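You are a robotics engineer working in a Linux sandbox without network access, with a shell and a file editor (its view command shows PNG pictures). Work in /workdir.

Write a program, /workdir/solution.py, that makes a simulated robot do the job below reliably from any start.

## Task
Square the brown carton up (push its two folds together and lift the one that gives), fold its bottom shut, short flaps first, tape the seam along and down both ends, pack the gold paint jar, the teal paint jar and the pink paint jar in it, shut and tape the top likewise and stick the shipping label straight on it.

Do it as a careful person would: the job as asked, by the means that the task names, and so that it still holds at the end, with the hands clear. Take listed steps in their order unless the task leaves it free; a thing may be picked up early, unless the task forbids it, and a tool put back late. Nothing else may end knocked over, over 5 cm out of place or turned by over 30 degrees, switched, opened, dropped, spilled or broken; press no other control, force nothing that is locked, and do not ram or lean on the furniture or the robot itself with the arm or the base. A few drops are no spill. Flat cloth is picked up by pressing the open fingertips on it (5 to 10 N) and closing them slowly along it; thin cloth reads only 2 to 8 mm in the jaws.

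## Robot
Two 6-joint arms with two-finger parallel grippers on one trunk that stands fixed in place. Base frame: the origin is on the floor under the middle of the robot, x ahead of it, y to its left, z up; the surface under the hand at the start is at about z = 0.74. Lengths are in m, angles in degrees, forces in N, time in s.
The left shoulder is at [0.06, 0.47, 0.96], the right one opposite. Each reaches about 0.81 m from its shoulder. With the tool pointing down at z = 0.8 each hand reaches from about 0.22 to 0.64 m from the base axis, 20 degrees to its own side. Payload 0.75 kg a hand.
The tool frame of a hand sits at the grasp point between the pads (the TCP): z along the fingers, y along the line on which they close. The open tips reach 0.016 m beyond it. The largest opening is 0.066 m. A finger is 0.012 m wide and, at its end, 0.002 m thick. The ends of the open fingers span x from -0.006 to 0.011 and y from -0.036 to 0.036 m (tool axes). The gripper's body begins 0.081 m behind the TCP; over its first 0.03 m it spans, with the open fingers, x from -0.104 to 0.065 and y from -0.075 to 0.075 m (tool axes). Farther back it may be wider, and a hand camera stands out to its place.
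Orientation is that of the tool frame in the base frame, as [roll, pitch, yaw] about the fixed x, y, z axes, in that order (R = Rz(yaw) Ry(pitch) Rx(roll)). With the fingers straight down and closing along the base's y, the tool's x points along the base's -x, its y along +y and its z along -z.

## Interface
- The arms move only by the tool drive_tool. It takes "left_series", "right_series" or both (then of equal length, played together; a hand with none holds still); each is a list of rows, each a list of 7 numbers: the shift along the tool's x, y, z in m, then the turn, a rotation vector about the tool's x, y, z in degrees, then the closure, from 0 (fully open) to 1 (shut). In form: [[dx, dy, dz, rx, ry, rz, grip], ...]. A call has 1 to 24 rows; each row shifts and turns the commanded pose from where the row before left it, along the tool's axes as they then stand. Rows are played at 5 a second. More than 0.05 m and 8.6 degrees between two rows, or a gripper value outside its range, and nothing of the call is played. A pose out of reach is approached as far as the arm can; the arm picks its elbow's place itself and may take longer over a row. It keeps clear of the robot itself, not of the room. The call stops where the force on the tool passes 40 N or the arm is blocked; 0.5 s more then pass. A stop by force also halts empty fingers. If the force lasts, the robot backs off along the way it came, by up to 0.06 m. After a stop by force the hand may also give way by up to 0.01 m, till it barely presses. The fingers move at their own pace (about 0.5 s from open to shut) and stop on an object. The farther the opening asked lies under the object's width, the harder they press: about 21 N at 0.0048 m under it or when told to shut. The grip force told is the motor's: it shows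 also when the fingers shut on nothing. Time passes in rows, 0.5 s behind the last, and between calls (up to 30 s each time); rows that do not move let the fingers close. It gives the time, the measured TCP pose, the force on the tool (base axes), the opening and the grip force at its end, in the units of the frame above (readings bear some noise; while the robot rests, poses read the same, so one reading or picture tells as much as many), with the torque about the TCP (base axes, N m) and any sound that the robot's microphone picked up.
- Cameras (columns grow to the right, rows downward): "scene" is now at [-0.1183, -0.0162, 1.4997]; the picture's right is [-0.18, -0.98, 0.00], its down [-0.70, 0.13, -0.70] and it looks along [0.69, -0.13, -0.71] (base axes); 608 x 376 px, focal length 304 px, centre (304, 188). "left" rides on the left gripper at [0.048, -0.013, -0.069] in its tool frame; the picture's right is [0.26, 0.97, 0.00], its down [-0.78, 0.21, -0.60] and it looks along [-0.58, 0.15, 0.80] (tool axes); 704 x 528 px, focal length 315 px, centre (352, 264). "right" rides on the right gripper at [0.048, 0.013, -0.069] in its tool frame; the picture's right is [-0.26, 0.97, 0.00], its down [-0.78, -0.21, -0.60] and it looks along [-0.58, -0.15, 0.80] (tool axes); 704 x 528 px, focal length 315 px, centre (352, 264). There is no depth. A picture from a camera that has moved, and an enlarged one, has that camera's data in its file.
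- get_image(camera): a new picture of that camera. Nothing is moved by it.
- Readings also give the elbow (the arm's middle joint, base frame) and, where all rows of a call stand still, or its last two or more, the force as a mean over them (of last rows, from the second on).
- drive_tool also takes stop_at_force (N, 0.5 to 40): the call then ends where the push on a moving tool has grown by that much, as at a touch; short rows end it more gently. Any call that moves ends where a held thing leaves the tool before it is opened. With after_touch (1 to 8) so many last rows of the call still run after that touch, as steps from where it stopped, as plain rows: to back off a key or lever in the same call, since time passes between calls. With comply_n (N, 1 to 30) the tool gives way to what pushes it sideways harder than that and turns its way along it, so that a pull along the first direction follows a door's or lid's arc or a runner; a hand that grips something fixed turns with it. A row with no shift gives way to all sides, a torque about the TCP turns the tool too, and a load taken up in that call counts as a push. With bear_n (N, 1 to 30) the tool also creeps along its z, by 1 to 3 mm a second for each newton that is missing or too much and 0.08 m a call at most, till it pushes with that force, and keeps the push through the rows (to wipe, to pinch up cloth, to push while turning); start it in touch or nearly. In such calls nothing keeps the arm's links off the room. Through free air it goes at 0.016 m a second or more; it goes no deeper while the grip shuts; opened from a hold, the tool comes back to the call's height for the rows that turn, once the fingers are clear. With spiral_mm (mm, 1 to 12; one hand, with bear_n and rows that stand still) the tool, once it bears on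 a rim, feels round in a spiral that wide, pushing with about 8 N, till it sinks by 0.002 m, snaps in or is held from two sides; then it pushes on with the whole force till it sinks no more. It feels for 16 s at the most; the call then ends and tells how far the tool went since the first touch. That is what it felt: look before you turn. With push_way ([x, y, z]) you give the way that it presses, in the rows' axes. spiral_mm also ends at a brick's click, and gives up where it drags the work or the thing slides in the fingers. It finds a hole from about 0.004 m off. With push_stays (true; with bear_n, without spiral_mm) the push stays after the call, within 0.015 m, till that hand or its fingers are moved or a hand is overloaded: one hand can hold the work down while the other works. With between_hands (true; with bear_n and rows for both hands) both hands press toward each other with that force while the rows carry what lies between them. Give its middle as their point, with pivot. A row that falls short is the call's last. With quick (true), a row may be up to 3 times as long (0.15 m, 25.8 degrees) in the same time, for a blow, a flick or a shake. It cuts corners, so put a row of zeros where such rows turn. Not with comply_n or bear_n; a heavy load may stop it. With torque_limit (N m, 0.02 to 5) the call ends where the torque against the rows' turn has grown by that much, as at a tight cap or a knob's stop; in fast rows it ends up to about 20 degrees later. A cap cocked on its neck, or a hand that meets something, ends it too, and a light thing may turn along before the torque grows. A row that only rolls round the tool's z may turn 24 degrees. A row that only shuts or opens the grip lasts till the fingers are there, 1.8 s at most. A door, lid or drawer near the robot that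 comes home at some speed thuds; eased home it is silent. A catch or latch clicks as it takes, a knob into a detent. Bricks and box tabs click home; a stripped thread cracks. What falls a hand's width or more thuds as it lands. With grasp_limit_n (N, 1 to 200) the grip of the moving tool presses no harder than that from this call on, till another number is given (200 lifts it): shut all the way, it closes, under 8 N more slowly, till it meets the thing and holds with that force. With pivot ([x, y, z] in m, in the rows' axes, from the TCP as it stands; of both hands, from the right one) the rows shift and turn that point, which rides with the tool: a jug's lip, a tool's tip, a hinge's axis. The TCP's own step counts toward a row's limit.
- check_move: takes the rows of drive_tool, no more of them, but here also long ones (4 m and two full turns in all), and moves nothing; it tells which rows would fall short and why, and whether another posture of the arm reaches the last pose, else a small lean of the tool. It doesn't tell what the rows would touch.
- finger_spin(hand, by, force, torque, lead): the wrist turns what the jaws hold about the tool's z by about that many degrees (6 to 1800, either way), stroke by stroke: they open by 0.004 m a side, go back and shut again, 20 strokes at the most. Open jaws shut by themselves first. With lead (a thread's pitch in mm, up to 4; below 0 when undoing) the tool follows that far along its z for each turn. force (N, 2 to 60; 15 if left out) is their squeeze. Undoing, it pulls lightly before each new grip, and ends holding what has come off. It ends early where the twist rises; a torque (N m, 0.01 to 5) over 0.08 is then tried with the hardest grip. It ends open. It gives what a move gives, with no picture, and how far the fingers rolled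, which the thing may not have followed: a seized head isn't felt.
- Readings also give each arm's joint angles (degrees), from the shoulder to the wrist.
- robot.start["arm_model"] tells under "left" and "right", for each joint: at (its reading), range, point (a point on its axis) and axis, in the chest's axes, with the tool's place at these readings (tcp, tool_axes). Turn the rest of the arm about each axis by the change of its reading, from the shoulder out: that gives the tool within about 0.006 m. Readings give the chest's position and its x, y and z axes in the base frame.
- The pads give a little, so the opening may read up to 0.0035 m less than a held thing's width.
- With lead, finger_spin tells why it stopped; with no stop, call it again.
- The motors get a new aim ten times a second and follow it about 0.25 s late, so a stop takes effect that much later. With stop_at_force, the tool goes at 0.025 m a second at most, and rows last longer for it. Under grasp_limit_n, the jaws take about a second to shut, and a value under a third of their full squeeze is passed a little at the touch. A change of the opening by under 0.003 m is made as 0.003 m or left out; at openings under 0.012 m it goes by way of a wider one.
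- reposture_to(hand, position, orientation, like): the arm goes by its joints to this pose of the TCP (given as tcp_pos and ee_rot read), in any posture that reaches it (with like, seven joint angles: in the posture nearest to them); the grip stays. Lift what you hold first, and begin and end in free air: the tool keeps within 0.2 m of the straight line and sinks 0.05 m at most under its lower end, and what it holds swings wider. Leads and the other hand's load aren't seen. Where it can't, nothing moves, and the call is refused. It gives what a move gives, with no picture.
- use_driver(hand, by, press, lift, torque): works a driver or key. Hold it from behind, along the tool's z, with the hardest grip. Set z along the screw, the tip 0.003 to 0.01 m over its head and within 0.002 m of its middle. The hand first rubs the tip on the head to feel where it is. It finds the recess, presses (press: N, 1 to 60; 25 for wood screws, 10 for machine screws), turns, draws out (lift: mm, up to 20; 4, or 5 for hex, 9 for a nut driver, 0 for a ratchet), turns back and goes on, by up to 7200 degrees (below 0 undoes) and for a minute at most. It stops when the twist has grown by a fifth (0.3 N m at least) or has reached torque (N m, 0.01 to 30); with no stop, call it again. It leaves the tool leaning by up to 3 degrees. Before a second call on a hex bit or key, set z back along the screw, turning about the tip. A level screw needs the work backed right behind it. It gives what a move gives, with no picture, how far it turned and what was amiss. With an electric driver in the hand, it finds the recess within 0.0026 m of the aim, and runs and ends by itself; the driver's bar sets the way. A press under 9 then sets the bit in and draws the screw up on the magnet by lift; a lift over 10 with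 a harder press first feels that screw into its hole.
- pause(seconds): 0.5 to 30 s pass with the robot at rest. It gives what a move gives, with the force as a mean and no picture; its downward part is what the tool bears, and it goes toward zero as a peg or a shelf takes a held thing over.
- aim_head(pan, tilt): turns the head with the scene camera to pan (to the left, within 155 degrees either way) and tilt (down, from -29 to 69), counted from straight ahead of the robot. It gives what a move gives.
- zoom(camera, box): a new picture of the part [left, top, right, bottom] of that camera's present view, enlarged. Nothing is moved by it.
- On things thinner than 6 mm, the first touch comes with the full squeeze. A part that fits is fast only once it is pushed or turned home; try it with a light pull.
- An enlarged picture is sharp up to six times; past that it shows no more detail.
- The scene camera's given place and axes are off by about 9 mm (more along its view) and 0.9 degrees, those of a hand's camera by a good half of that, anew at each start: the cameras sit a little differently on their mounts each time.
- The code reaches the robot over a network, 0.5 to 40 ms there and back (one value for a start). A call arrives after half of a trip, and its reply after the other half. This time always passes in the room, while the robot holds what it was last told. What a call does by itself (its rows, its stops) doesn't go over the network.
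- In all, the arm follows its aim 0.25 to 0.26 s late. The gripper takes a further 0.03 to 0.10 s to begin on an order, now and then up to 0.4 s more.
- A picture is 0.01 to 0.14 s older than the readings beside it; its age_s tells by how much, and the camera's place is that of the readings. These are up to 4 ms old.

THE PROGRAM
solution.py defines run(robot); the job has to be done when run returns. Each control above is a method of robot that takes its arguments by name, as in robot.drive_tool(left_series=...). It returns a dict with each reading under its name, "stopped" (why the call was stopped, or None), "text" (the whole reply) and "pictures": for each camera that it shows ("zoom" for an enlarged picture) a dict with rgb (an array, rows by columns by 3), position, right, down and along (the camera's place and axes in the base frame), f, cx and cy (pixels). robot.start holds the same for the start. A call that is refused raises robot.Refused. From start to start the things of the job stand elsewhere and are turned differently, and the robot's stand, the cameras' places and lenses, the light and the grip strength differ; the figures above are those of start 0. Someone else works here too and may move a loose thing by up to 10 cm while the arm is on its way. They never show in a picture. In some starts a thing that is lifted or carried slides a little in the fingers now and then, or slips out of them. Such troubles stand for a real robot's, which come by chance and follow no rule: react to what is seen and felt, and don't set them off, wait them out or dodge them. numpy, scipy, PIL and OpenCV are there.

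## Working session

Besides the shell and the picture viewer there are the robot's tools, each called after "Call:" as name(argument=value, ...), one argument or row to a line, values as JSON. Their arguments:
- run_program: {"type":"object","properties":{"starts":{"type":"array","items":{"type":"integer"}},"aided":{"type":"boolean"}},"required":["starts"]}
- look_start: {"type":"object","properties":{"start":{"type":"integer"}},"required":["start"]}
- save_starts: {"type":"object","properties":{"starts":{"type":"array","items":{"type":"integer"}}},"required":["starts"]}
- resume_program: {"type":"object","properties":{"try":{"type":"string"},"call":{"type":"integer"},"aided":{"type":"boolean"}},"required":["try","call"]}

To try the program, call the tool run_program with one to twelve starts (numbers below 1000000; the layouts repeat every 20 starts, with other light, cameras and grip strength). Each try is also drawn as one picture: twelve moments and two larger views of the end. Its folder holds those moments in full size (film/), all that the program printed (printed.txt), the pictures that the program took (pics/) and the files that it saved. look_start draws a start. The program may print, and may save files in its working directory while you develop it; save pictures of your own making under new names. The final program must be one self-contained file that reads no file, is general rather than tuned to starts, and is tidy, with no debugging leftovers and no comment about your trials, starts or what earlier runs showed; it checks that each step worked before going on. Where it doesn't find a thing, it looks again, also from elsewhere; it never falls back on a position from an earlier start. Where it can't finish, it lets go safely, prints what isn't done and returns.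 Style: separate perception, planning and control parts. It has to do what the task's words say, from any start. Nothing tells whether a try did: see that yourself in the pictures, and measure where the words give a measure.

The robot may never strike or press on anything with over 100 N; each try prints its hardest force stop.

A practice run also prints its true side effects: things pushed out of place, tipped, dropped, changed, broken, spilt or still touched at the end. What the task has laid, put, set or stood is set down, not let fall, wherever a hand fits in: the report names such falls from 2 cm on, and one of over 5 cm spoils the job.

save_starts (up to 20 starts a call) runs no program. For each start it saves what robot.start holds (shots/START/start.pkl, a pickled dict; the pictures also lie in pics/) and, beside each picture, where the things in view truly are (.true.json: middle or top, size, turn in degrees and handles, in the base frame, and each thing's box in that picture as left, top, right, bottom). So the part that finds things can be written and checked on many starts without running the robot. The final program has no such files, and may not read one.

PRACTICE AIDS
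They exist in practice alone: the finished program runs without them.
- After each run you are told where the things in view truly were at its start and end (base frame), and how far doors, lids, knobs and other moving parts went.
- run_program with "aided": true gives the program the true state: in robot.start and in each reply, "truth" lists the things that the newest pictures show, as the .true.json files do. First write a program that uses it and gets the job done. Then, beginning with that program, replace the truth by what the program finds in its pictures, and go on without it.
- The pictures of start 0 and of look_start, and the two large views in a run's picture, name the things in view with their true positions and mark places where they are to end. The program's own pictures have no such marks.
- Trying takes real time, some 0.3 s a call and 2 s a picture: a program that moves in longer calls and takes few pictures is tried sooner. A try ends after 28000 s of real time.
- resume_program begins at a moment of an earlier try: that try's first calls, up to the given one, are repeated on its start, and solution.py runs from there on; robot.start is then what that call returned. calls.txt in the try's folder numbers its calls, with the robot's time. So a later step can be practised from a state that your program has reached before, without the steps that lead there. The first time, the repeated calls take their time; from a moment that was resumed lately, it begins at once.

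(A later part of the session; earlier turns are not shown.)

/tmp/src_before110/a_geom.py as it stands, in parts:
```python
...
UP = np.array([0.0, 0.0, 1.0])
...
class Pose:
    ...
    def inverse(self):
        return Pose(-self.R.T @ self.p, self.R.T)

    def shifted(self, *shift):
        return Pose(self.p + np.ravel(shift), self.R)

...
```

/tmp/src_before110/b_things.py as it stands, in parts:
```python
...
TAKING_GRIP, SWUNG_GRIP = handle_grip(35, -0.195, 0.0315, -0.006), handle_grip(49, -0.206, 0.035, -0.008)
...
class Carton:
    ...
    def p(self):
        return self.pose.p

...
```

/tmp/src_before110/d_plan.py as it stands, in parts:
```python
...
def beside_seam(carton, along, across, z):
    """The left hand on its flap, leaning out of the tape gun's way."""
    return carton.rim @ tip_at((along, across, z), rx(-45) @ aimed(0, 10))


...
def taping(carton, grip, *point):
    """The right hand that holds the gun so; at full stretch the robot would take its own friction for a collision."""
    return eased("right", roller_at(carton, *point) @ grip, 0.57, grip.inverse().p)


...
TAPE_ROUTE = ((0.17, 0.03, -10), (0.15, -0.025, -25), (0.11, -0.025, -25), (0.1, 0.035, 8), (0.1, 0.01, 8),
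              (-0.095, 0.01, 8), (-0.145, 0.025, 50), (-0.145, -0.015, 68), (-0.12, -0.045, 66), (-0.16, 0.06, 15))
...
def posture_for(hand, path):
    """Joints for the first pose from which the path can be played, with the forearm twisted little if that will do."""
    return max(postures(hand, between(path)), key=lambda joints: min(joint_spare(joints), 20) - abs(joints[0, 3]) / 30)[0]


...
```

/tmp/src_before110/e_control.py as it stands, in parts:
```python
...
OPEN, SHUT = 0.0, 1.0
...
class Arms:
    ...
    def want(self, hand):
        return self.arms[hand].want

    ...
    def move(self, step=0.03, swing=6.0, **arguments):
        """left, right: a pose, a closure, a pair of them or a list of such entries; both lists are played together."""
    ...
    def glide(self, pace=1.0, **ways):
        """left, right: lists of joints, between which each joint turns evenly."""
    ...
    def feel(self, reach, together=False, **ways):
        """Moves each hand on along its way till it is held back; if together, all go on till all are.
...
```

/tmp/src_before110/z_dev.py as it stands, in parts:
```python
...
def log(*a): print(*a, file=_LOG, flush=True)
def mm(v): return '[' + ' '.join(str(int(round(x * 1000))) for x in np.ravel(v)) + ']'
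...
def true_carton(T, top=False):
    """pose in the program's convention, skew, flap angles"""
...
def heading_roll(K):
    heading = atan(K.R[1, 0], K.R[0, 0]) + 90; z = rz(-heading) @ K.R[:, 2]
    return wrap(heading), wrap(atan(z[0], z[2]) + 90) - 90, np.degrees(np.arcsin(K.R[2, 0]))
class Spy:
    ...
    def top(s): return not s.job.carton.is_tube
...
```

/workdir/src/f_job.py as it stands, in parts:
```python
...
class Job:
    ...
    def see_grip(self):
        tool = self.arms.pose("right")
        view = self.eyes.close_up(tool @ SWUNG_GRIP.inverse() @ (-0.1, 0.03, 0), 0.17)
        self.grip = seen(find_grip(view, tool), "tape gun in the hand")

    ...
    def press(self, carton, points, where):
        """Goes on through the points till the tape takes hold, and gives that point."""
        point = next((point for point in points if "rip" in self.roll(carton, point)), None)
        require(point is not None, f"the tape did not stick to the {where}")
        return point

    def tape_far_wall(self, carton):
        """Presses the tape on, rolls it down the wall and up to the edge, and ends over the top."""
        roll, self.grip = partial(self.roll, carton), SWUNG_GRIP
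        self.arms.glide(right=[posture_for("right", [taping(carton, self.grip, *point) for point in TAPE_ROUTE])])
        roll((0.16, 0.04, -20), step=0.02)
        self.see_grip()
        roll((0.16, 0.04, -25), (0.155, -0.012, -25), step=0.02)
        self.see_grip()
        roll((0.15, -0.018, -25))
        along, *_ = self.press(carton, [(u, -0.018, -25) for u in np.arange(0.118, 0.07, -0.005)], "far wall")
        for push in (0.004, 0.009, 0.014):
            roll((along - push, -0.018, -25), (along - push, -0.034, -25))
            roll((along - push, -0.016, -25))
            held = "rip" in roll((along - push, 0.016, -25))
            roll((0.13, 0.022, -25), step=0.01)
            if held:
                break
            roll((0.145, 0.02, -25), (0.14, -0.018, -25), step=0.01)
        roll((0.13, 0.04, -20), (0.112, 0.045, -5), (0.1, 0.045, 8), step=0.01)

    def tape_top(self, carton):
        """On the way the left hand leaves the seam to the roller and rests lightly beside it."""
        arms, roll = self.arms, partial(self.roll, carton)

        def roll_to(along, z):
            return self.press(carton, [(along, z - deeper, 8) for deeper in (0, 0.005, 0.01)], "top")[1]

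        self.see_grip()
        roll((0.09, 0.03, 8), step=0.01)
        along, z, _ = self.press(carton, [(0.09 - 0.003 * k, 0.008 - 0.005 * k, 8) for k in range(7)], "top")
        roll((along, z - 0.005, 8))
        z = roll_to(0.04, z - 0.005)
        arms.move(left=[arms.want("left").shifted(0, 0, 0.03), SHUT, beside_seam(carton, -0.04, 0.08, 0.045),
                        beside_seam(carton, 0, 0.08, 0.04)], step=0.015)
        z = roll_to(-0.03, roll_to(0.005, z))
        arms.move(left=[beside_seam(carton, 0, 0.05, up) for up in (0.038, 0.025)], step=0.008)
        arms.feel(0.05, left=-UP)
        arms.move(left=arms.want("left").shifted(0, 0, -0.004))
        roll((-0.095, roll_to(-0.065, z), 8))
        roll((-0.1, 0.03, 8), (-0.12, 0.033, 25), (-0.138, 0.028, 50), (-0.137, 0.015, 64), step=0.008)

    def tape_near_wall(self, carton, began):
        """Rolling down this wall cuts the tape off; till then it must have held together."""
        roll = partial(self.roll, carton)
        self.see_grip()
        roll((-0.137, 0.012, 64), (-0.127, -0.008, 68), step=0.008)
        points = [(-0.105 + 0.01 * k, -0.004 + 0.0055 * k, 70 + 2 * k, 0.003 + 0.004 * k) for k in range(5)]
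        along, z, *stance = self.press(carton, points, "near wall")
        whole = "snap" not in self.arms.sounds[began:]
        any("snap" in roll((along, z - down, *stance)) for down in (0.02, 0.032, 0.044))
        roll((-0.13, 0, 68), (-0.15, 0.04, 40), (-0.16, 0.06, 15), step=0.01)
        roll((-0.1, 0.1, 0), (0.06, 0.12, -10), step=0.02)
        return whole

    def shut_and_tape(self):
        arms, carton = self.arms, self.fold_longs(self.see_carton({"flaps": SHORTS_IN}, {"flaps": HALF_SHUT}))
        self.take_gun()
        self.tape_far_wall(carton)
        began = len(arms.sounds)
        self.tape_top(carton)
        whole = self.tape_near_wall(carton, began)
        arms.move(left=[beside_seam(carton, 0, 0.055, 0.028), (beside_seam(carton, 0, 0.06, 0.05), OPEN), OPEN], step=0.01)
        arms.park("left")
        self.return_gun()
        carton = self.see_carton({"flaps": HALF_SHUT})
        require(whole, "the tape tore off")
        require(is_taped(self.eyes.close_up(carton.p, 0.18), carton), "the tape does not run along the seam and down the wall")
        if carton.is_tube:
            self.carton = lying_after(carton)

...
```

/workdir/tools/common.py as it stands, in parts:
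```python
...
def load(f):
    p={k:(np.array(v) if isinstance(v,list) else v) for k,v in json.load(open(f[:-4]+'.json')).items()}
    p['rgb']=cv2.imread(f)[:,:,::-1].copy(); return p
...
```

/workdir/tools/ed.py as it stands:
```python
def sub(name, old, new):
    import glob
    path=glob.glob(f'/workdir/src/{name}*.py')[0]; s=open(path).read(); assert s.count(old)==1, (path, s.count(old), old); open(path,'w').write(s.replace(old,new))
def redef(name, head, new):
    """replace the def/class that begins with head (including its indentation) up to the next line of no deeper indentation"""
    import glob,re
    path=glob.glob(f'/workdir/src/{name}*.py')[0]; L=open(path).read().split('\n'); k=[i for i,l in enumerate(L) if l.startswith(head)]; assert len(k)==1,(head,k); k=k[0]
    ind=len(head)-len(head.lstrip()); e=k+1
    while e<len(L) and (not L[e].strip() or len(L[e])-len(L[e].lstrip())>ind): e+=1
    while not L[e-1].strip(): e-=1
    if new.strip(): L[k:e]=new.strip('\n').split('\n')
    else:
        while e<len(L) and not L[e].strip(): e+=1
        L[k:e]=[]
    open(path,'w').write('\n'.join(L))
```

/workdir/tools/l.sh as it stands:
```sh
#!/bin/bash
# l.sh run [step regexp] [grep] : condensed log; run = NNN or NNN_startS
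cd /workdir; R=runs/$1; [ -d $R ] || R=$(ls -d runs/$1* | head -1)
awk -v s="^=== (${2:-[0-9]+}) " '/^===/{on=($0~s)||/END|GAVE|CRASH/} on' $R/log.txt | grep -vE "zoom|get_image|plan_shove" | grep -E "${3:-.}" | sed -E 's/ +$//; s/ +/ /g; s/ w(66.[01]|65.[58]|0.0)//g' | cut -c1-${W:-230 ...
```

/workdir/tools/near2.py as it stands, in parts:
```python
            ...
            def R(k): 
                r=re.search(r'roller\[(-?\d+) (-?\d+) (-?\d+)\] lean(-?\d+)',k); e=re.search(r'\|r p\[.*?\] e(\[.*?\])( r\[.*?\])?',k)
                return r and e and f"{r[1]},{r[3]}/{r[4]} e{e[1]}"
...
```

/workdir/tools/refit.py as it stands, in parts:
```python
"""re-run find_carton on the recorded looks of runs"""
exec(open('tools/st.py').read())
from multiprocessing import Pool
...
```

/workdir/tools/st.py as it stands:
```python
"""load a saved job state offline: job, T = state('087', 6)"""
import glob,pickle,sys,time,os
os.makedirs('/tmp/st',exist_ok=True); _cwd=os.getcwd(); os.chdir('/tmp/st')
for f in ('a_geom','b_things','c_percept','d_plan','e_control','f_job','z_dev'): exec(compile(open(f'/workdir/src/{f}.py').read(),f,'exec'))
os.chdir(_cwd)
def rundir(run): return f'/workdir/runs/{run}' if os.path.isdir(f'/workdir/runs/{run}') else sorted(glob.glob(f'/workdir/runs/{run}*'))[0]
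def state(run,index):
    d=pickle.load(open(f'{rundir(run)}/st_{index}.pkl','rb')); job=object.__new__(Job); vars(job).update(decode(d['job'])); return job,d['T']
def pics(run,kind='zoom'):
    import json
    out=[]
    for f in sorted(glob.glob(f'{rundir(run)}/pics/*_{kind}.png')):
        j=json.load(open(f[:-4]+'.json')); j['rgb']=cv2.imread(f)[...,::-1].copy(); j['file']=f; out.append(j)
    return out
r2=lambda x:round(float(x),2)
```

```bash
cd /workdir && cat > /tmp/e.py <<'E'
exec(open('tools/ed.py').read())
redef('f_','    def tape_far_wall','''    def tape_far_wall(self, carton):
        """Presses the tape on, rolls it down the wall and up to the edge, and ends over the top.

        The later the wall is met, the farther out and the lower the roller is than it looks. Gives by how much.
        """
        roll, self.grip = partial(self.roll, carton), SWUNG_GRIP
        self.arms.glide(right=[posture_for("right", [taping(carton, self.grip, *point) for point in TAPE_ROUTE])])
        roll((0.16, 0.04, -20), step=0.02)
        self.see_grip()
        roll((0.16, 0.04, -25), (0.155, -0.01, -25), step=0.02)
        self.see_grip()
        roll((0.15, -0.015, -25))
        along, *_ = self.press(carton, [(u, -0.015, -25) for u in np.arange(0.118, 0.07, -0.005)], "far wall")
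        late = 0.85 * (0.107 - along)
        for push in (0.004, 0.009, 0.014):
            roll((along - push, late - 0.018, -25), (along - push, late - 0.032, -25))
            roll((along - push, late - 0.016, -25))
            held = "rip" in roll((along - push, late + 0.018, -25))
            roll((0.13 - late, late + 0.024, -25), step=0.01)
            if held:
                break
            roll((0.145, 0.02, -25), (0.14, late - 0.018, -25), step=0.01)
        roll((0.13, 0.04, -20), (0.112, 0.045, -5), (0.1, 0.045, 8), step=0.01)
        return late
''')
redef('f_','    def tape_top','''    def tape_top(self, carton, late):
        """On the way the left hand leaves the seam to the roller and rests lightly beside it."""
        arms, roll = self.arms, partial(self.roll, carton)

        def roll_to(along, z):
            return self.press(carton, [(along - late, z - deeper, 8) for deeper in (0, 0.005, 0.01)], "top")[1]

        self.see_grip()
        roll((0.092 - late, 0.03, 8), step=0.01)
        along, z, _ = self.press(carton, [(0.092 - late - 0.002 * k, 0.008 - 0.005 * k, 8) for k in range(7)], "top")
        roll((along, z - 0.005, 8))
        z = roll_to(0.04, z - 0.005)
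        arms.move(left=[arms.want("left").shifted(0, 0, 0.03), SHUT, beside_seam(carton, -0.04, 0.08, 0.045),
                        beside_seam(carton, 0, 0.08, 0.04)], step=0.015)
        z = roll_to(-0.03, roll_to(0.005, z))
        arms.move(left=[beside_seam(carton, 0, 0.05, up) for up in (0.038, 0.025)], step=0.008)
        arms.feel(0.05, left=-UP)
        arms.move(left=arms.want("left").shifted(0, 0, -0.004))
        roll((-0.102 - late, roll_to(-0.065, z), 8))
        roll((-0.105 - late, 0.03, 8), (-0.12, 0.033, 25), (-0.138, 0.028, 50), (-0.137, 0.015, 64), step=0.008)
''')
redef('f_','    def tape_near_wall','''    def tape_near_wall(self, carton, began):
        """Dabs lower and lower till the tape takes hold, which may be on the edge, and rolls it down from a little below that.

        Gives whether the tape has held together till it got round the edge.
        """
        roll = partial(self.roll, carton)

        def dabs():
            for height in (0.012, 0, -0.012, -0.024):
                roll((-0.137, height + 0.012, 68), (-0.132, height - 0.004, 68), step=0.008)
                yield from ((-0.105 + 0.01 * k, height + 0.0055 * k, 70 + 2 * k, 0.003 + 0.004 * k) for k in range(3))

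        self.see_grip()
        along, z, *stance = self.press(carton, dabs(), "near wall")
        whole = "snap" not in self.arms.sounds[began:]
        roll((-0.137, z - 0.004, 68), (-0.132, z - 0.022, 68), step=0.008)
        any("snap" in roll((along + 0.003, z - down, *stance)) for down in (0.018, 0.033, 0.046, 0.058))
        roll((-0.13, 0, 68), (-0.15, 0.04, 40), (-0.16, 0.06, 15), step=0.01)
        roll((-0.1, 0.1, 0), (0.06, 0.12, -10), step=0.02)
        return whole
''')
sub('f_','''        self.tape_far_wall(carton)
        began = len(arms.sounds)
        self.tape_top(carton)
''','''        late = self.tape_far_wall(carton)
        began = len(arms.sounds)
        self.tape_top(carton, late)
''')
E
python3 /tmp/e.py; W=200 tools/l.sh 110_start99 9 | head -32; echo; W=200 tools/l.sh 108_start70 9 | head -24
```

```text
=== 9 tip the carton on its side (after call 416, t=788.0, real 1157)
>> saw carton [354 -98] h54.6 roll-180 sk0.0 fl0 ERR [-3 -1 -1] h0.6 sk-1.6
>> plan_hug C[426 -30]h6 {'left': np.float64(48.0), 'right': np.float64(42.0)} strain 0.00 (12s)
#419 tip_over:1851 |l p[202 753 1232] e[1 -1 -2] F[1 1 -4] |r p[409 -626 1453] e[1 -2 -3] F[-1 1 -6]
#420 tip_over:1851 |l p[483 506 1208] e[1 0 1] F[-11 5 -8] |r p[450 -436 1196] e[-1 -1 -1] F[-10 2 -7] || C[357 -97 864] hrt[54 -180 0] sk2 fbf=90 rbf=93
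#421 tip_over:1851 |l p[184 -44 951] e[-2 -1 2] F[-1 -3 3] |r p[462 -239 947] e[0 -1 -1] F[3 2 4] || C[357 -96 864] hrt[54 -180 0] sk2 bbf=90 fbf=90 lbf=91 rbf=93
#422 tip_over:1852 |l p[202 -57 869] e[-1 -1 1] F[-1 17 3] |r p[445 -226 867] e[1 -1 -1] F[12 0 -5]
#425 tip_over:1856 |l p[204 -58 869] e[-2 -1 0] F[0 17 3] |r p[443 -225 866] e[1 -1 -2] F[12 1 -6]
#426 tip_over:1856 |l p[206 -60 869] e[-1 -1 1] F[0 16 3] |r p[441 -224 866] e[1 -1 -1] F[12 1 -5]
#427 tip_over:1856 |l p[207 -61 868] e[-2 -1 0] F[0 17 2] |r p[440 -222 866] e[1 0 -1] F[12 1 -5]
#428 tip_over:1856 |l p[208 -62 868] e[-3 -1 0] F[0 16 2] |r p[438 -220 867] e[1 0 0] F[12 1 -5]
#429 tip_over:1856 |l p[211 -64 868] e[-2 -2 0] F[0 16 3] |r p[436 -220 868] e[1 -1 0] F[13 1 -5] || C[356 -96 864] hrt[54 -180 0] sk2 bbf=90 fbf=90 lbf=91 rbf=93
#430 tip_over:1856 |l p[213 -64 868] e[-2 0 0] F[0 16 3] |r p[434 -219 867] e[1 -1 -1] F[12 1 -4] || C[355 -94 864] hrt[53 -180 0] sk2 bbf=90 fbf=90 lbf=91 rbf=93
#431 tip_over:1856 |l p[215 -67 867] e[-2 -2 -1] F[1 17 3] |r p[434 -218 866] e[2 -2 -1] F[12 1 -4] || C[354 -93 864] hrt[53 -180 0] sk2 bbf=90 fbf=90 lbf=91 rbf=93
#432 tip_over:1856 |l p[215 -68 867] e[-3 -2 -2] F[-1 18 3] |r p[433 -218 866] e[3 -2 -1] F[14 1 -5] || C[353 -93 864] hrt[53 -180 0] sk2 bbf=90 fbf=90 lbf=91 rbf=93
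#433 tip_over:1856 |l p[215 -69 866] e[-5 -1 -3] F[-4 20 3] |r p[433 -218 866] e[5 -4 -1] F[16 0 -6]
#434 tip_over:1856 |l p[214 -70 865] e[-7 -1 -4] F[-5 23 3] |r p[433 -218 867] e[7 -5 0] F[18 -1 -5] || C[354 -93 864] hrt[53 -180 0] sk2 bbf=90 fbf=90 lbf=91 rbf=93
#435 tip_over:1858 |l p[214 -72 864] e[-10 -2 -5] F[-7 23 2] |r p[434 -218 868] e[9 -7 1] F[20 -4 -6] || C[353 -94 865] hrt[54 -180 1] sk2 bbf=90 fbf=90 lbf=91 rbf=93
#436 tip_over:1860 |l p[428 77 870] e[9 -15 -4] F[-2 1 -1] |r p[441 -134 914] e[-3 18 41] r[3 -1 -1] F[-6 -2 1] || C[407 -56 819] hrt[10 -90 0] sk2 bbf=90 fbf=90 lbf=90 rbf=91
#436 !! stopped in row 24 (right hand): the force on the tool passed its limit at 40 N (the readings are from after the stop); the commanded pose is now the measured one
>> SAYS Trying to tip the carton on its side: a hand met something.
#437 let_go:2118 |l p[428 77 870] e[0 0 -2] F[8 -5 -5] |r p[441 -134 914] e[0 0 -2] F[2 0 -5]
#438 let_go:2127 |l p[428 78 871] e[-1 0 -1] F[6 -4 -6] w8.1 |r p[441 -135 918] e[0 -1 2] F[-3 -2 -3] w8.1
#439 let_go:2129 |l p[446 106 891] e[0 0 -2] F[2 -2 -5] w8.1 |r p[461 -164 929] e[-1 0 -4] F[-15 -5 0] w8.1
#440 let_go:2130 |l p[361 533 1282] e[1 0 -4] F[7 6 9] w8.1 |r p[343 -508 1285] e[1 1 -2] F[6 -4 8] w8.1 ||
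>> saw carton [403 -57] h9.8 roll-90 sk0.0 fl0 ERR [-4 -1 0] h-0.3 sk-1.6
=== 19 END (after call 763, t=1454.6, real 2042)

=== 9 tip the carton on its side (after call 267, t=521.0, real 834)
>> saw carton [376 -88] h54.5 roll-180 sk0.0 fl0 ERR [-3 1 -1] h1.1 sk0.2
>> plan_hug C[408 -30]h8 {'left': np.float64(48.0), 'right': np.float64(42.0)} strain 0.07 (9s)
#270 tip_over:1833 |l p[249 736 1220] e[1 0 -2] F[3 2 -2] |r p[386 -638 1500] e[1 -2 -2] F[0 0 -2]
#271 tip_over:1833 |l p[334 718 1259] e[-2 0 2] F[-8 -1 -7] |r p[409 -496 1252] e[-1 -2 -2] F[-7 4 -10]
#272 tip_over:1833 |l p[244 -18 1054] e[0 -1 1] F[-1 15 -3] |r p[486 -244 1055] e[0 -2 -2] F[-13 -3 -3] || C[378 -89 864] hrt[53 -180 0] sk-0 bbf=91 fbf=91 lbf=98 rbf=98
#273 tip_over:1833 |l p[204 -35 949] e[-3 -1 0] F[0 -2 3] |r p[484 -230 947] e[1 0 -1] F[3 0 4]
#274 tip_over:1834 |l p[224 -47 869] e[-1 -1 0] F[-1 13 3] |r p[466 -217 866] e[1 -1 -1] F[12 2 -5]
#277 tip_over:1838 |l p[225 -48 869] e[-2 -1 0] F[0 12 4] |r p[465 -216 867] e[2 -1 -1] F[13 0 -5]
#278 tip_over:1838 |l p[227 -50 869] e[-1 -1 0] F[-1 13 3] |r p[463 -215 866] e[1 -2 -1] F[13 2 -5]
#279 tip_over:1838 |l p[229 -51 869] e[-1 -1 1] F[-1 12 2] |r p[461 -214 867] e[2 -1 -1] F[13 2 -5]
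#280 tip_over:1838 |l p[230 -52 869] e[-2 -1 0] F[-1 13 2] |r p[459 -212 866] e[1 -1 -1] F[13 2 -5]
#281 tip_over:1838 |l p[233 -54 869] e[-1 -1 0] F[0 13 2] |r p[458 -211 866] e[2 -1 -1] F[13 1 -5] || C[377 -88 864] hrt[53 -180 0] sk-0 bbf=91 fbf=91 lbf=98 rbf=98
#282 tip_over:1838 |l p[234 -55 869] e[-2 -1 0] F[0 14 2] |r p[456 -209 866] e[1 0 -1] F[13 2 -5] || C[375 -86 864] hrt[53 -180 0] sk-0 bbf=91 fbf=91 lbf=98 rbf=98
#283 tip_over:1838 |l p[236 -56 869] e[-1 -1 0] F[-1 13 3] |r p[454 -208 867] e[1 -1 -1] F[13 2 -4] || C[374 -84 864] hrt[52 -180 0] sk-0 bbf=91 fbf=91 lbf=98 rbf=98
#284 tip_over:1838 |l p[238 -57 869] e[-2 -1 0] F[-3 15 4] |r p[453 -208 867] e[2 -1 -1] F[15 0 -6] || C[374 -84 864] hrt[53 -180 0] sk-0 bbf=91 fbf=91 lbf=98 rbf=98
#285 tip_over:1838 |l p[238 -60 869] e[-4 -2 0] F[-4 17 4] |r p[454 -207 867] e[5 -2 -1] F[17 -1 -6] || C[373 -84 864] hrt[53 -180 0] sk-0 bbf=91 fbf=91 lbf=98 rbf=98
#286 tip_over:1838 |l p[237 -61 869] e[-6 -2 0] F[-5 12 3] |r p[454 -207 867] e[7 -4 0] F[17 -1 -4] || C[372 -85 864] hrt[54 -180 0] sk-0 bbf=91 fbf=91 lbf=98 rbf=98
#287 tip_over:1838 |l p[236 -62 868] e[-8 -1 0] F[-8 16 5] |r p[454 -207 867] e[8 -5 0] F[19 -1 -5] || C[372 -85 865] hrt[54 -180 0] sk-0 bbf=91 fbf=91 lbf=98 rbf=98
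#288 tip_over:1840 |l p[236 -64 868] e[-10 -2 0] F[-9 19 4] |r p[454 -208 868] e[10 -7 1] F[20 -2 -5] || C[371 -86 865] hrt[54 -180 0] sk-0 bbf=91 fbf=91 lbf=98 rbf=98
#289 tip_over:1842 |l p[414 86 916] e[18 -4 42] r[-4 -3 1] F[-11 16 34] |r p[431 -167 878] e[2 -17 5] F[2 -22 14] || C[401 -43 818] hrt[7 -90 0] sk-0 bbf=91 fbf=91 lbf=97 rbf=97
#290 tip_over:1843 |l p[414 86 916] e[25 -55 42] r[-4 -3 1] F[-1 7 17] |r p[432 -167 878] e[-4 34 5] F[1 -1 1] || C[402 -43 818] hrt[7 -90 0] sk-0 bbf=91 fbf=91 lbf=97 rbf=97
#290 !! stopped in row 1 (left hand): the force on the tool passed its limit at 44 N (the readings are from after the stop); the commanded pose is now the measured one
>> SAYS Trying to tip the carton on its side: a hand met something.
```

```bash
cd /workdir && W=190 tools/l.sh 110_start66 4 | awk '/SAYS/{print; exit} {print}' | tail -22; echo; for s in 82 83; do grep -B7 -E "could not reach|gun is not in the hand" runs/110_start$s/log.txt | cut -c1-200; done
```

```text
#71 clamp_folds:1706 |l p[273 -87 758] e[3 -3 4] F[-2 8 4] |r p[399 -477 757] e[-2 2 3] F[-7 1 17]
#72 clamp_folds:1706 |l p[273 -87 756] e[3 -3 4] F[-3 7 3]
#73 clamp_folds:1706 |l p[273 -87 755] e[3 -3 6] F[-2 11 6]
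#74 clamp_folds:1706 |l p[273 -87 755] e[3 -3 8] F[-4 13 8]
#75 clamp_folds:1709 |l p[272 -86 758] e[2 -2 3] F[5 -13 -7] |r p[398 -477 762] e[-3 1 -2] F[5 0 -7]
#76 clamp_folds:1710 |l p[272 -88 760] e[1 -2 4] F[-5 13 3] |r p[399 -476 763] e[-2 0 -1] F[10 -2 -6]
#77 clamp_folds:1710 |l p[272 -89 759] e[1 -1 4] F[-5 13 2] |r p[399 -475 763] e[-1 -1 -1] F[6 -1 -7]
#78 clamp_folds:1710 |l p[273 -91 759] e[1 -1 3] F[-5 13 4] |r p[399 -473 763] e[0 -1 -1] F[8 -2 -6]
#79 clamp_folds:1710 |l p[274 -94 759] e[1 -1 4] F[-5 14 3] |r p[398 -472 763] e[0 -1 -1] F[10 -2 -7]
#80 clamp_folds:1710 |l p[275 -96 760] e[1 -1 5] F[-5 14 3] |r p[397 -469 763] e[0 -1 -1] F[10 0 -6]
#81 clamp_folds:1710 |l p[276 -97 759] e[1 -1 4] F[-6 13 4] |r p[397 -467 762] e[0 -1 -2] F[9 -1 -6]
#82 clamp_folds:1710 |l p[276 -99 759] e[1 -1 3] F[-5 14 3] |r p[396 -464 763] e[-1 -1 -1] F[10 -2 -6]
#83 clamp_folds:1710 |l p[277 -101 757] e[1 0 2] F[-6 17 4] |r p[395 -464 762] e[0 -2 -1] F[8 -4 -5]
#84 clamp_folds:1710 |l p[277 -102 757] e[1 1 2] F[-8 20 6] |r p[396 -464 763] e[2 -4 -1] F[11 -7 -6]
#85 clamp_folds:1710 |l p[278 -102 757] e[1 2 2] F[-8 25 7] |r p[396 -464 764] e[2 -7 0] F[13 -10 -5]
#86 slide_flat:1719 |l p[348 -12 758] e[7 6 2] F[3 2 -4] |r p[295 -390 763] e[-1 -3 -2] F[9 -7 -7] || C[382 -211 747] hrt[-7 -90 0] sk88
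#87 slide_flat:1720 |l p[344 5 795] e[1 2 -1] F[-2 -1 -6] |r p[294 -408 805] e[0 -2 0] F[-2 0 -8] || C[385 -192 763] hrt[-5 -90 -7] sk88
#88 slide_flat:1721 |l p[454 551 1201] e[0 -2 0] F[10 3 6] |r p[347 -598 1174] e[-2 0 0] F[-5 4 -8] ||
#88 !! heard: thud
#89 slide_flat:1721 |l p[336 672 1234] e[0 -1 2] F[7 6 8] |r p[319 -669 1221] e[-4 1 -2] F[-4 5 -9]
>> saw carton [410 -175] h-0.6 roll-90 sk88.0 fl0 ERR [25 17 -17] h4.7 sk0.0
>> SAYS Trying to open the carton: the carton did not slide along.

#470 !!  right hand out of reach, approached as far as the arm can: row 1 (row 1: the arm would meet the robot's body; short by 0.014 m and 1.0 degrees)
#471 return_gun:1944 |r p[335 -572 807] e[-3 1 42] F[2 0 2] w21.8  
#471 !!  right hand out of reach, approached as far as the arm can: row 1 (row 1: the arm would meet the robot's body; short by 0.022 m and 1.0 degrees)
#472 return_gun:1944 |r p[335 -572 807] e[-3 1 42] F[2 -1 2] w21.8  
#472 !!  right hand out of reach, approached as far as the arm can: row 1 (row 1: the arm would meet the robot's body; short by 0.03 m and 1.0 degrees)
#473 return_gun:1944 |r p[335 -572 807] e[-3 2 42] F[1 0 2] w21.8  
#473 !!  right hand out of reach, approached as far as the arm can: row 1 (row 1: the arm would meet the robot's body; short by 0.039 m and 1.0 degrees)
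>> SAYS Trying to shut and tape the bottom: a hand could not reach its place.
--
#565 roll:1963 |r p[472 -177 1225] e[3 -1 -7] F[-16 -5 -18] w21.8  roller[50 -3 120] lean-11 side8
#566 shut_and_tape:2033 |l p[403 -35 973] e[-1 0 1] F[-1 1 -6] w66.0 || C[380 -95 864] hrt[62 0 0] sk2 bbf=90 fbf=90 lbf=90 
#567 shut_and_tape:2034 |l p[427 598 1275] e[-1 1 -2] F[7 6 8] w66.0  
#568 shut_and_tape:2034 |l p[390 626 1285] e[-1 2 -2] F[8 6 6] w66.0  
#570 return_gun:1942 |r p[347 -581 1072] e[1 -1 -5] F[10 -4 0] w21.8 ||  
#571 return_gun:1943 |r p[345 -580 994] e[-1 0 128] r[-20 23 34] F[3 -2 2] w0.0  
#571 !! stopped in row 14 (right hand): the held thing left the tool; the commanded pose is now the measured one 
>> SAYS Trying to shut and tape the bottom: the tape gun is not in the hand.
```

```bash
cd /workdir && grep -h plan_sliding runs/110_start66/log.txt; grep -h plan_sliding runs/1{04,08,10}_start*/log.txt | sed -E 's/np.float64//g' | awk '{print $(NF-3)}' | tr '\n' ' '; echo; grep -E "saw gun|SAYS|return_gun|take_gun" runs/110_start82/log.txt | cut -c1-130 | tail -48
```

```text
>> plan_sliding {'left': (np.float64(22.0), 1), 'right': (np.float64(13.25), 1)} -0.06 strain 0.01 (1s)
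>> plan_sliding {'left': (np.float64(20.75), 1), 'right': (np.float64(22.0), 1)} -0.04 strain 0.00 (0s)
0.005 -0.025 -0.03 0.01 -0.025 -0.06 -0.015 -0.01 -0.06 -0.035 -0.04 -0.06 -0.015 -0.02 -0.06 -0.05 -0.005 -0.015 -0.02 -0.06 -0.035 -0.06 -0.06 -0.04 -0.005 -0.02 -0.04 0.0 -0.02 -0.03 -0.03 0.01 -0.06 
>> saw gun [568 -600] 6
#315 take_gun:1930 |r p[372 -590 763] e[2 -1 0] F[-6 3 6] w65.5  
#316 take_gun:1932 |r p[373 -589 763] e[3 -1 0] F[-5 4 3] w22.3  
#317 take_gun:1934 |r p[370 -588 869] e[-1 0 -6] F[0 3 -12] w21.8  
#318 take_gun:1935 |r p[372 -589 1073] e[1 -1 -4] F[11 -4 2] w21.8  
#319 take_gun:1935 |r p[372 -589 1073] e[1 -1 -4] F[2 -1 -7] w21.8  
#374 return_gun:1942 |r p[347 -576 1076] e[2 0 -1] F[11 -4 0] w21.8 ||  
#375 return_gun:1943 |r p[344 -578 865] e[0 -1 -1] F[1 -1 1] w21.8  
#376 return_gun:1943 |r p[346 -577 834] e[1 -1 1] F[0 -2 2] w21.8  
#377 return_gun:1944 |r p[353 -580 775] e[8 -4 10] F[-11 7 25] w22.1  
#378 return_gun:1945 |r p[346 -576 878] e[1 0 -1] F[1 2 -9] w66.0  
#379 return_gun:1946 |r p[388 -685 1298] e[-2 0 -2] F[-6 5 -9] w66.0  
>> saw gun [561 -595] 6
>> SAYS Trying to shut and tape the bottom: the tape tore off.
>> saw gun [561 -594] 6
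#407 take_gun:1930 |r p[366 -584 763] e[2 0 0] F[-6 3 7] w66.0 || C[370 -97 864] hrt[60 0 0] sk2 bbf=90 fbf=90 ftf=3 lbf=90 rbf=90
#408 take_gun:1932 |r p[367 -584 763] e[3 0 0] F[-6 2 6] w22.6 || C[370 -97 864] hrt[59 0 0] sk2 bbf=90 fbf=90 ftf=3 lbf=90 rbf=90
#409 take_gun:1934 |r p[362 -583 870] e[-2 0 -5] F[1 0 -12] w21.8 || C[370 -97 864] hrt[60 0 0] sk2 bbf=90 fbf=90 ftf=3 lbf=90 rbf
#410 take_gun:1935 |r p[365 -584 1074] e[1 0 -3] F[12 -3 1] w21.8 || C[371 -97 864] hrt[60 0 0] sk2 bbf=90 fbf=90 ftf=3 lbf=90 rbf
#411 take_gun:1935 |r p[365 -584 1074] e[1 0 -4] F[10 -3 0] w21.8  
#466 return_gun:1942 |r p[338 -572 1076] e[-1 1 -1] F[11 -4 0] w21.8 ||  
#467 return_gun:1943 |r p[334 -573 866] e[-4 1 -1] F[1 -2 2] w21.8  
#468 return_gun:1943 |r p[335 -573 831] e[-3 0 -2] F[0 -2 1] w21.8  
#469 return_gun:1944 |r p[335 -572 808] e[-3 1 43] F[1 -2 3] w21.8  
#470 return_gun:1944 |r p[335 -572 807] e[-3 1 42] F[1 -1 2] w21.8  
#471 return_gun:1944 |r p[335 -572 807] e[-3 1 42] F[2 0 2] w21.8  
#472 return_gun:1944 |r p[335 -572 807] e[-3 1 42] F[2 -1 2] w21.8  
#473 return_gun:1944 |r p[335 -572 807] e[-3 2 42] F[1 0 2] w21.8  
>> SAYS Trying to shut and tape the bottom: a hand could not reach its place.
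#476 return_gun:1942 |r p[337 -576 1071] e[-1 -2 -6] F[1 -1 -11] w21.8  
#477 return_gun:1943 |r p[335 -572 862] e[-4 2 -5] F[0 -2 2] w21.8  
#478 return_gun:1943 |r p[335 -570 828] e[-3 3 -5] F[1 -2 2] w21.8  
#479 return_gun:1944 |r p[335 -570 807] e[-3 4 42] F[2 0 3] w21.8  
#480 return_gun:1944 |r p[335 -570 806] e[-3 4 41] F[1 0 3] w21.8  
#481 return_gun:1944 |r p[340 -570 765] e[1 4 0] F[-10 5 18] w21.8  
#482 return_gun:1945 |r p[337 -568 769] e[-1 5 -109] F[5 -4 -10] w66.0  
#483 return_gun:1945 |r p[334 -573 880] e[-4 0 1] F[0 1 -8] w66.0  
#484 return_gun:1946 |r p[382 -681 1298] e[-7 3 -1] F[-3 5 -10] w66.0  
>> saw gun [546 -587] 6
>> saw gun [546 -587] 6
#510 take_gun:1930 |r p[350 -575 762] e[2 0 -1] F[-5 4 7] w66.0  
#511 take_gun:1932 |r p[352 -575 763] e[3 0 0] F[-3 4 6] w22.3 || C[375 -97 864] hrt[60 0 0] sk2 bbf=90 fbf=90 ftf=3 lbf=90 rbf=90
#512 take_gun:1934 |r p[347 -574 870] e[-2 1 -4] F[1 2 -13] w21.8  
#513 take_gun:1935 |r p[350 -575 1073] e[2 0 -4] F[10 -3 0] w21.8  
#514 take_gun:1935 |r p[351 -575 1073] e[2 0 -4] F[10 -3 0] w21.8  
#570 return_gun:1942 |r p[347 -581 1072] e[1 -1 -5] F[10 -4 0] w21.8 ||  
#571 return_gun:1943 |r p[345 -580 994] e[-1 0 128] r[-20 23 34] F[3 -2 2] w0.0  
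>> SAYS Trying to shut and tape the bottom: the tape gun is not in the hand.
```

```bash
cd /workdir && cat > /tmp/j.py <<'E'
import re,glob,numpy as np
exec(open('tools/st.py').read())
for d in sorted(glob.glob('runs/110_start*')+glob.glob('runs/108_start*')):
    L=[l for l in open(d+'/log.txt').read().split('\n') if 'tip_over:' in l and '|l p' in l]
    if not L: continue
    H=pickle.load(open(d+'/truth.pkl','rb')); lines=sorted({int(re.search(r'tip_over:(\d+)',l)[1]) for l in L}); out=[]
    base=lines[0]
    for off in (7,9):
        l=next((l for l in L if f'tip_over:{base+off} ' in l),None)
        if not l: continue
        n=int(re.match(r'#(\d+)',l)[1]); t=true_carton(H.get(n,{}),True)
        P=[np.array(list(map(int,m.split())))/1e3 for m in re.findall(r'\|[lr] p\[(.*?)\]',l)]; E=re.findall(r' e(\[.*?\])',l)
        if t: out.append(' '.join(mm(t[0].inverse()@p) for p in P)+(' e'+' '.join(E)+f' z{t[0].p[2]:.3f} r{heading_roll(t[0])[1]:.0f}' if off==9 else ''))
    print(d[5:].replace('_start','.'),' -> '.join(out))
E
python3 /tmp/j.py
```

```text
108.61 [-126 57 0] [134 52 -1] -> [-126 43 -22] [126 46 -22] e[12 2 -11] [-4 -6 -4] z0.829 r-76
108.64 [-122 58 -1] [123 50 -1] -> [-125 46 -5] [128 42 1] e[10 11 -10] [-1 -16 -4] z0.822 r-90
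108.65 [-128 55 -4] [113 61 -4] -> [-125 45 -24] [127 60 6] e[11 13 -11] [5 -18 7] z0.818 r-90
108.66 [-122 60 0] [140 51 -2] -> [-129 57 0] [126 49 -15] e[15 2 1] [-5 -9 -5] z0.818 r-90
108.67 [-119 54 -3] [114 51 -1] -> [-127 42 -5] [126 37 4] e[13 15 -8] [1 -20 -4] z0.829 r-80
108.68 [-126 59 -4] [135 54 -2] -> [-129 47 -22] [127 51 -22] e[12 3 -9] [-3 -7 -3] z0.818 r-90
108.70 [-123 61 -5] [138 51 -3] -> [-126 98 -30] [127 59 -14] e[18 -4 42] [2 -17 5] z0.818 r-90
108.71 [-128 62 0] [116 56 -3] -> [-124 42 -28] [128 43 -16] e[8 11 -11] [0 -15 -5] z0.822 r-92
108.73 [-123 57 -3] [124 51 -2] -> [-127 57 1] [127 48 -4] e[14 8 1] [-2 -15 -6] z0.818 r-90
108.75 [-121 56 -3] [124 51 -2] -> [-126 56 -4] [128 46 -8] e[12 8 5] [1 -17 -4] z0.823 r-85
108.78 [-126 51 -3] [110 64 -3] -> [-127 43 -30] [122 56 -6] e[9 14 -11] [5 -17 6] z0.825 r-80
108.80 [-133 54 -5] [117 56 -3] -> [-121 45 -33] [128 52 -9] e[11 4 -10] [-1 -10 -3] z0.819 r-90
110.61 [-126 57 0] [134 50 -1] -> [-125 43 -25] [127 45 -24] e[10 3 -10] [-2 -9 -6] z0.826 r-81
110.68 [-126 56 -4] [135 53 -3] -> [-128 47 -20] [127 49 -19] e[11 4 -9] [-3 -7 -5] z0.818 r-90
110.73 [-121 59 -3] [126 51 -2] -> [-126 48 2] [129 36 4] e[17 9 1] [-3 -15 -7] z0.832 r-63
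110.84 [-123 57 0] [122 49 -1] -> [-126 45 -6] [128 42 1] e[13 10 -11] [-3 -12 -4] z0.822 r-90
110.87 [-119 50 -1] [115 50 -1] -> [-128 41 -5] [126 34 4] e[14 15 -11] [0 -20 -4] z0.828 r-83
110.89 [-130 55 -3] [110 57 -3] -> [-123 45 -29] [126 52 7] e[7 10 -11] [7 -17 8] z0.830 r-70
110.92 [-127 57 1] [128 50 -3] -> [-127 44 3] [126 49 -2] e[14 5 -12] [-4 -8 -4] z0.818 r-90
110.99 [-125 65 0] [138 52 -2] -> [-128 51 -44] [82 95 -20] e[9 -15 -4] [-3 18 41] z0.819 r-90
```

```bash
cd /workdir; ls; cat dev/patch.py; wc -l src/*; cat tools/b.sh
```

```text
__pycache__
dev
log.txt
old
pics
runs
shots
solution.py
src
start0
tools
v
def _far(job, spy, r, *a):
    job.arms.approach(OPEN, right=[far_wall_lookout(job.carton if job.carton.roll == STANDING else job.carton.but(roll=STANDING, flaps=FLAPS_SHUT, other_flaps=FLAPS_OPEN))])
    v = job.eyes.from_hand('right'); job.arms.park('right')
    pickle.dump((encode(v), encode(job.carton)), open(f'far_{spy.n}.pkl', 'wb'))
spied('shut_and_tape', _far)
if RESUME: Job.stick_label = lambda job: _far(job, job.arms.robot, None)
   184 src/a_geom.py
   161 src/b_things.py
   437 src/c_percept.py
   532 src/d_plan.py
   213 src/e_control.py
   655 src/f_job.py
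   161 src/z_dev.py
  2343 total
#!/bin/bash
# b.sh STOP [RESUME run-dir index] : development build ; b.sh final : the clean program
cd /workdir
for f in a_geom b_things c_percept d_plan e_control f_job; do cat src/$f.py; [ $f != f_job ] && echo && echo; done > solution.py
if [ "$1" != final ]; then
  R=None; [ -n "$2" ] && D=runs/$2 && { [ -d $D ] || D=$(ls -d runs/$2* | head -1); } && R="'/workdir/$D/st_$3.pkl'" && grep "^=== $3 " $D/log.txt
  echo "STOP, RESUME, BLIND_END = ${1:-99}, $R, ${BLIND:-True}; ATTEMPTS = ${ATT:-3}" >> solution.py; cat src/z_dev.py >> solution.py; [ -f dev/patch.py ] && cat dev/patch.py >> solution.py
fi
python3 -m py_compile solution.py
```

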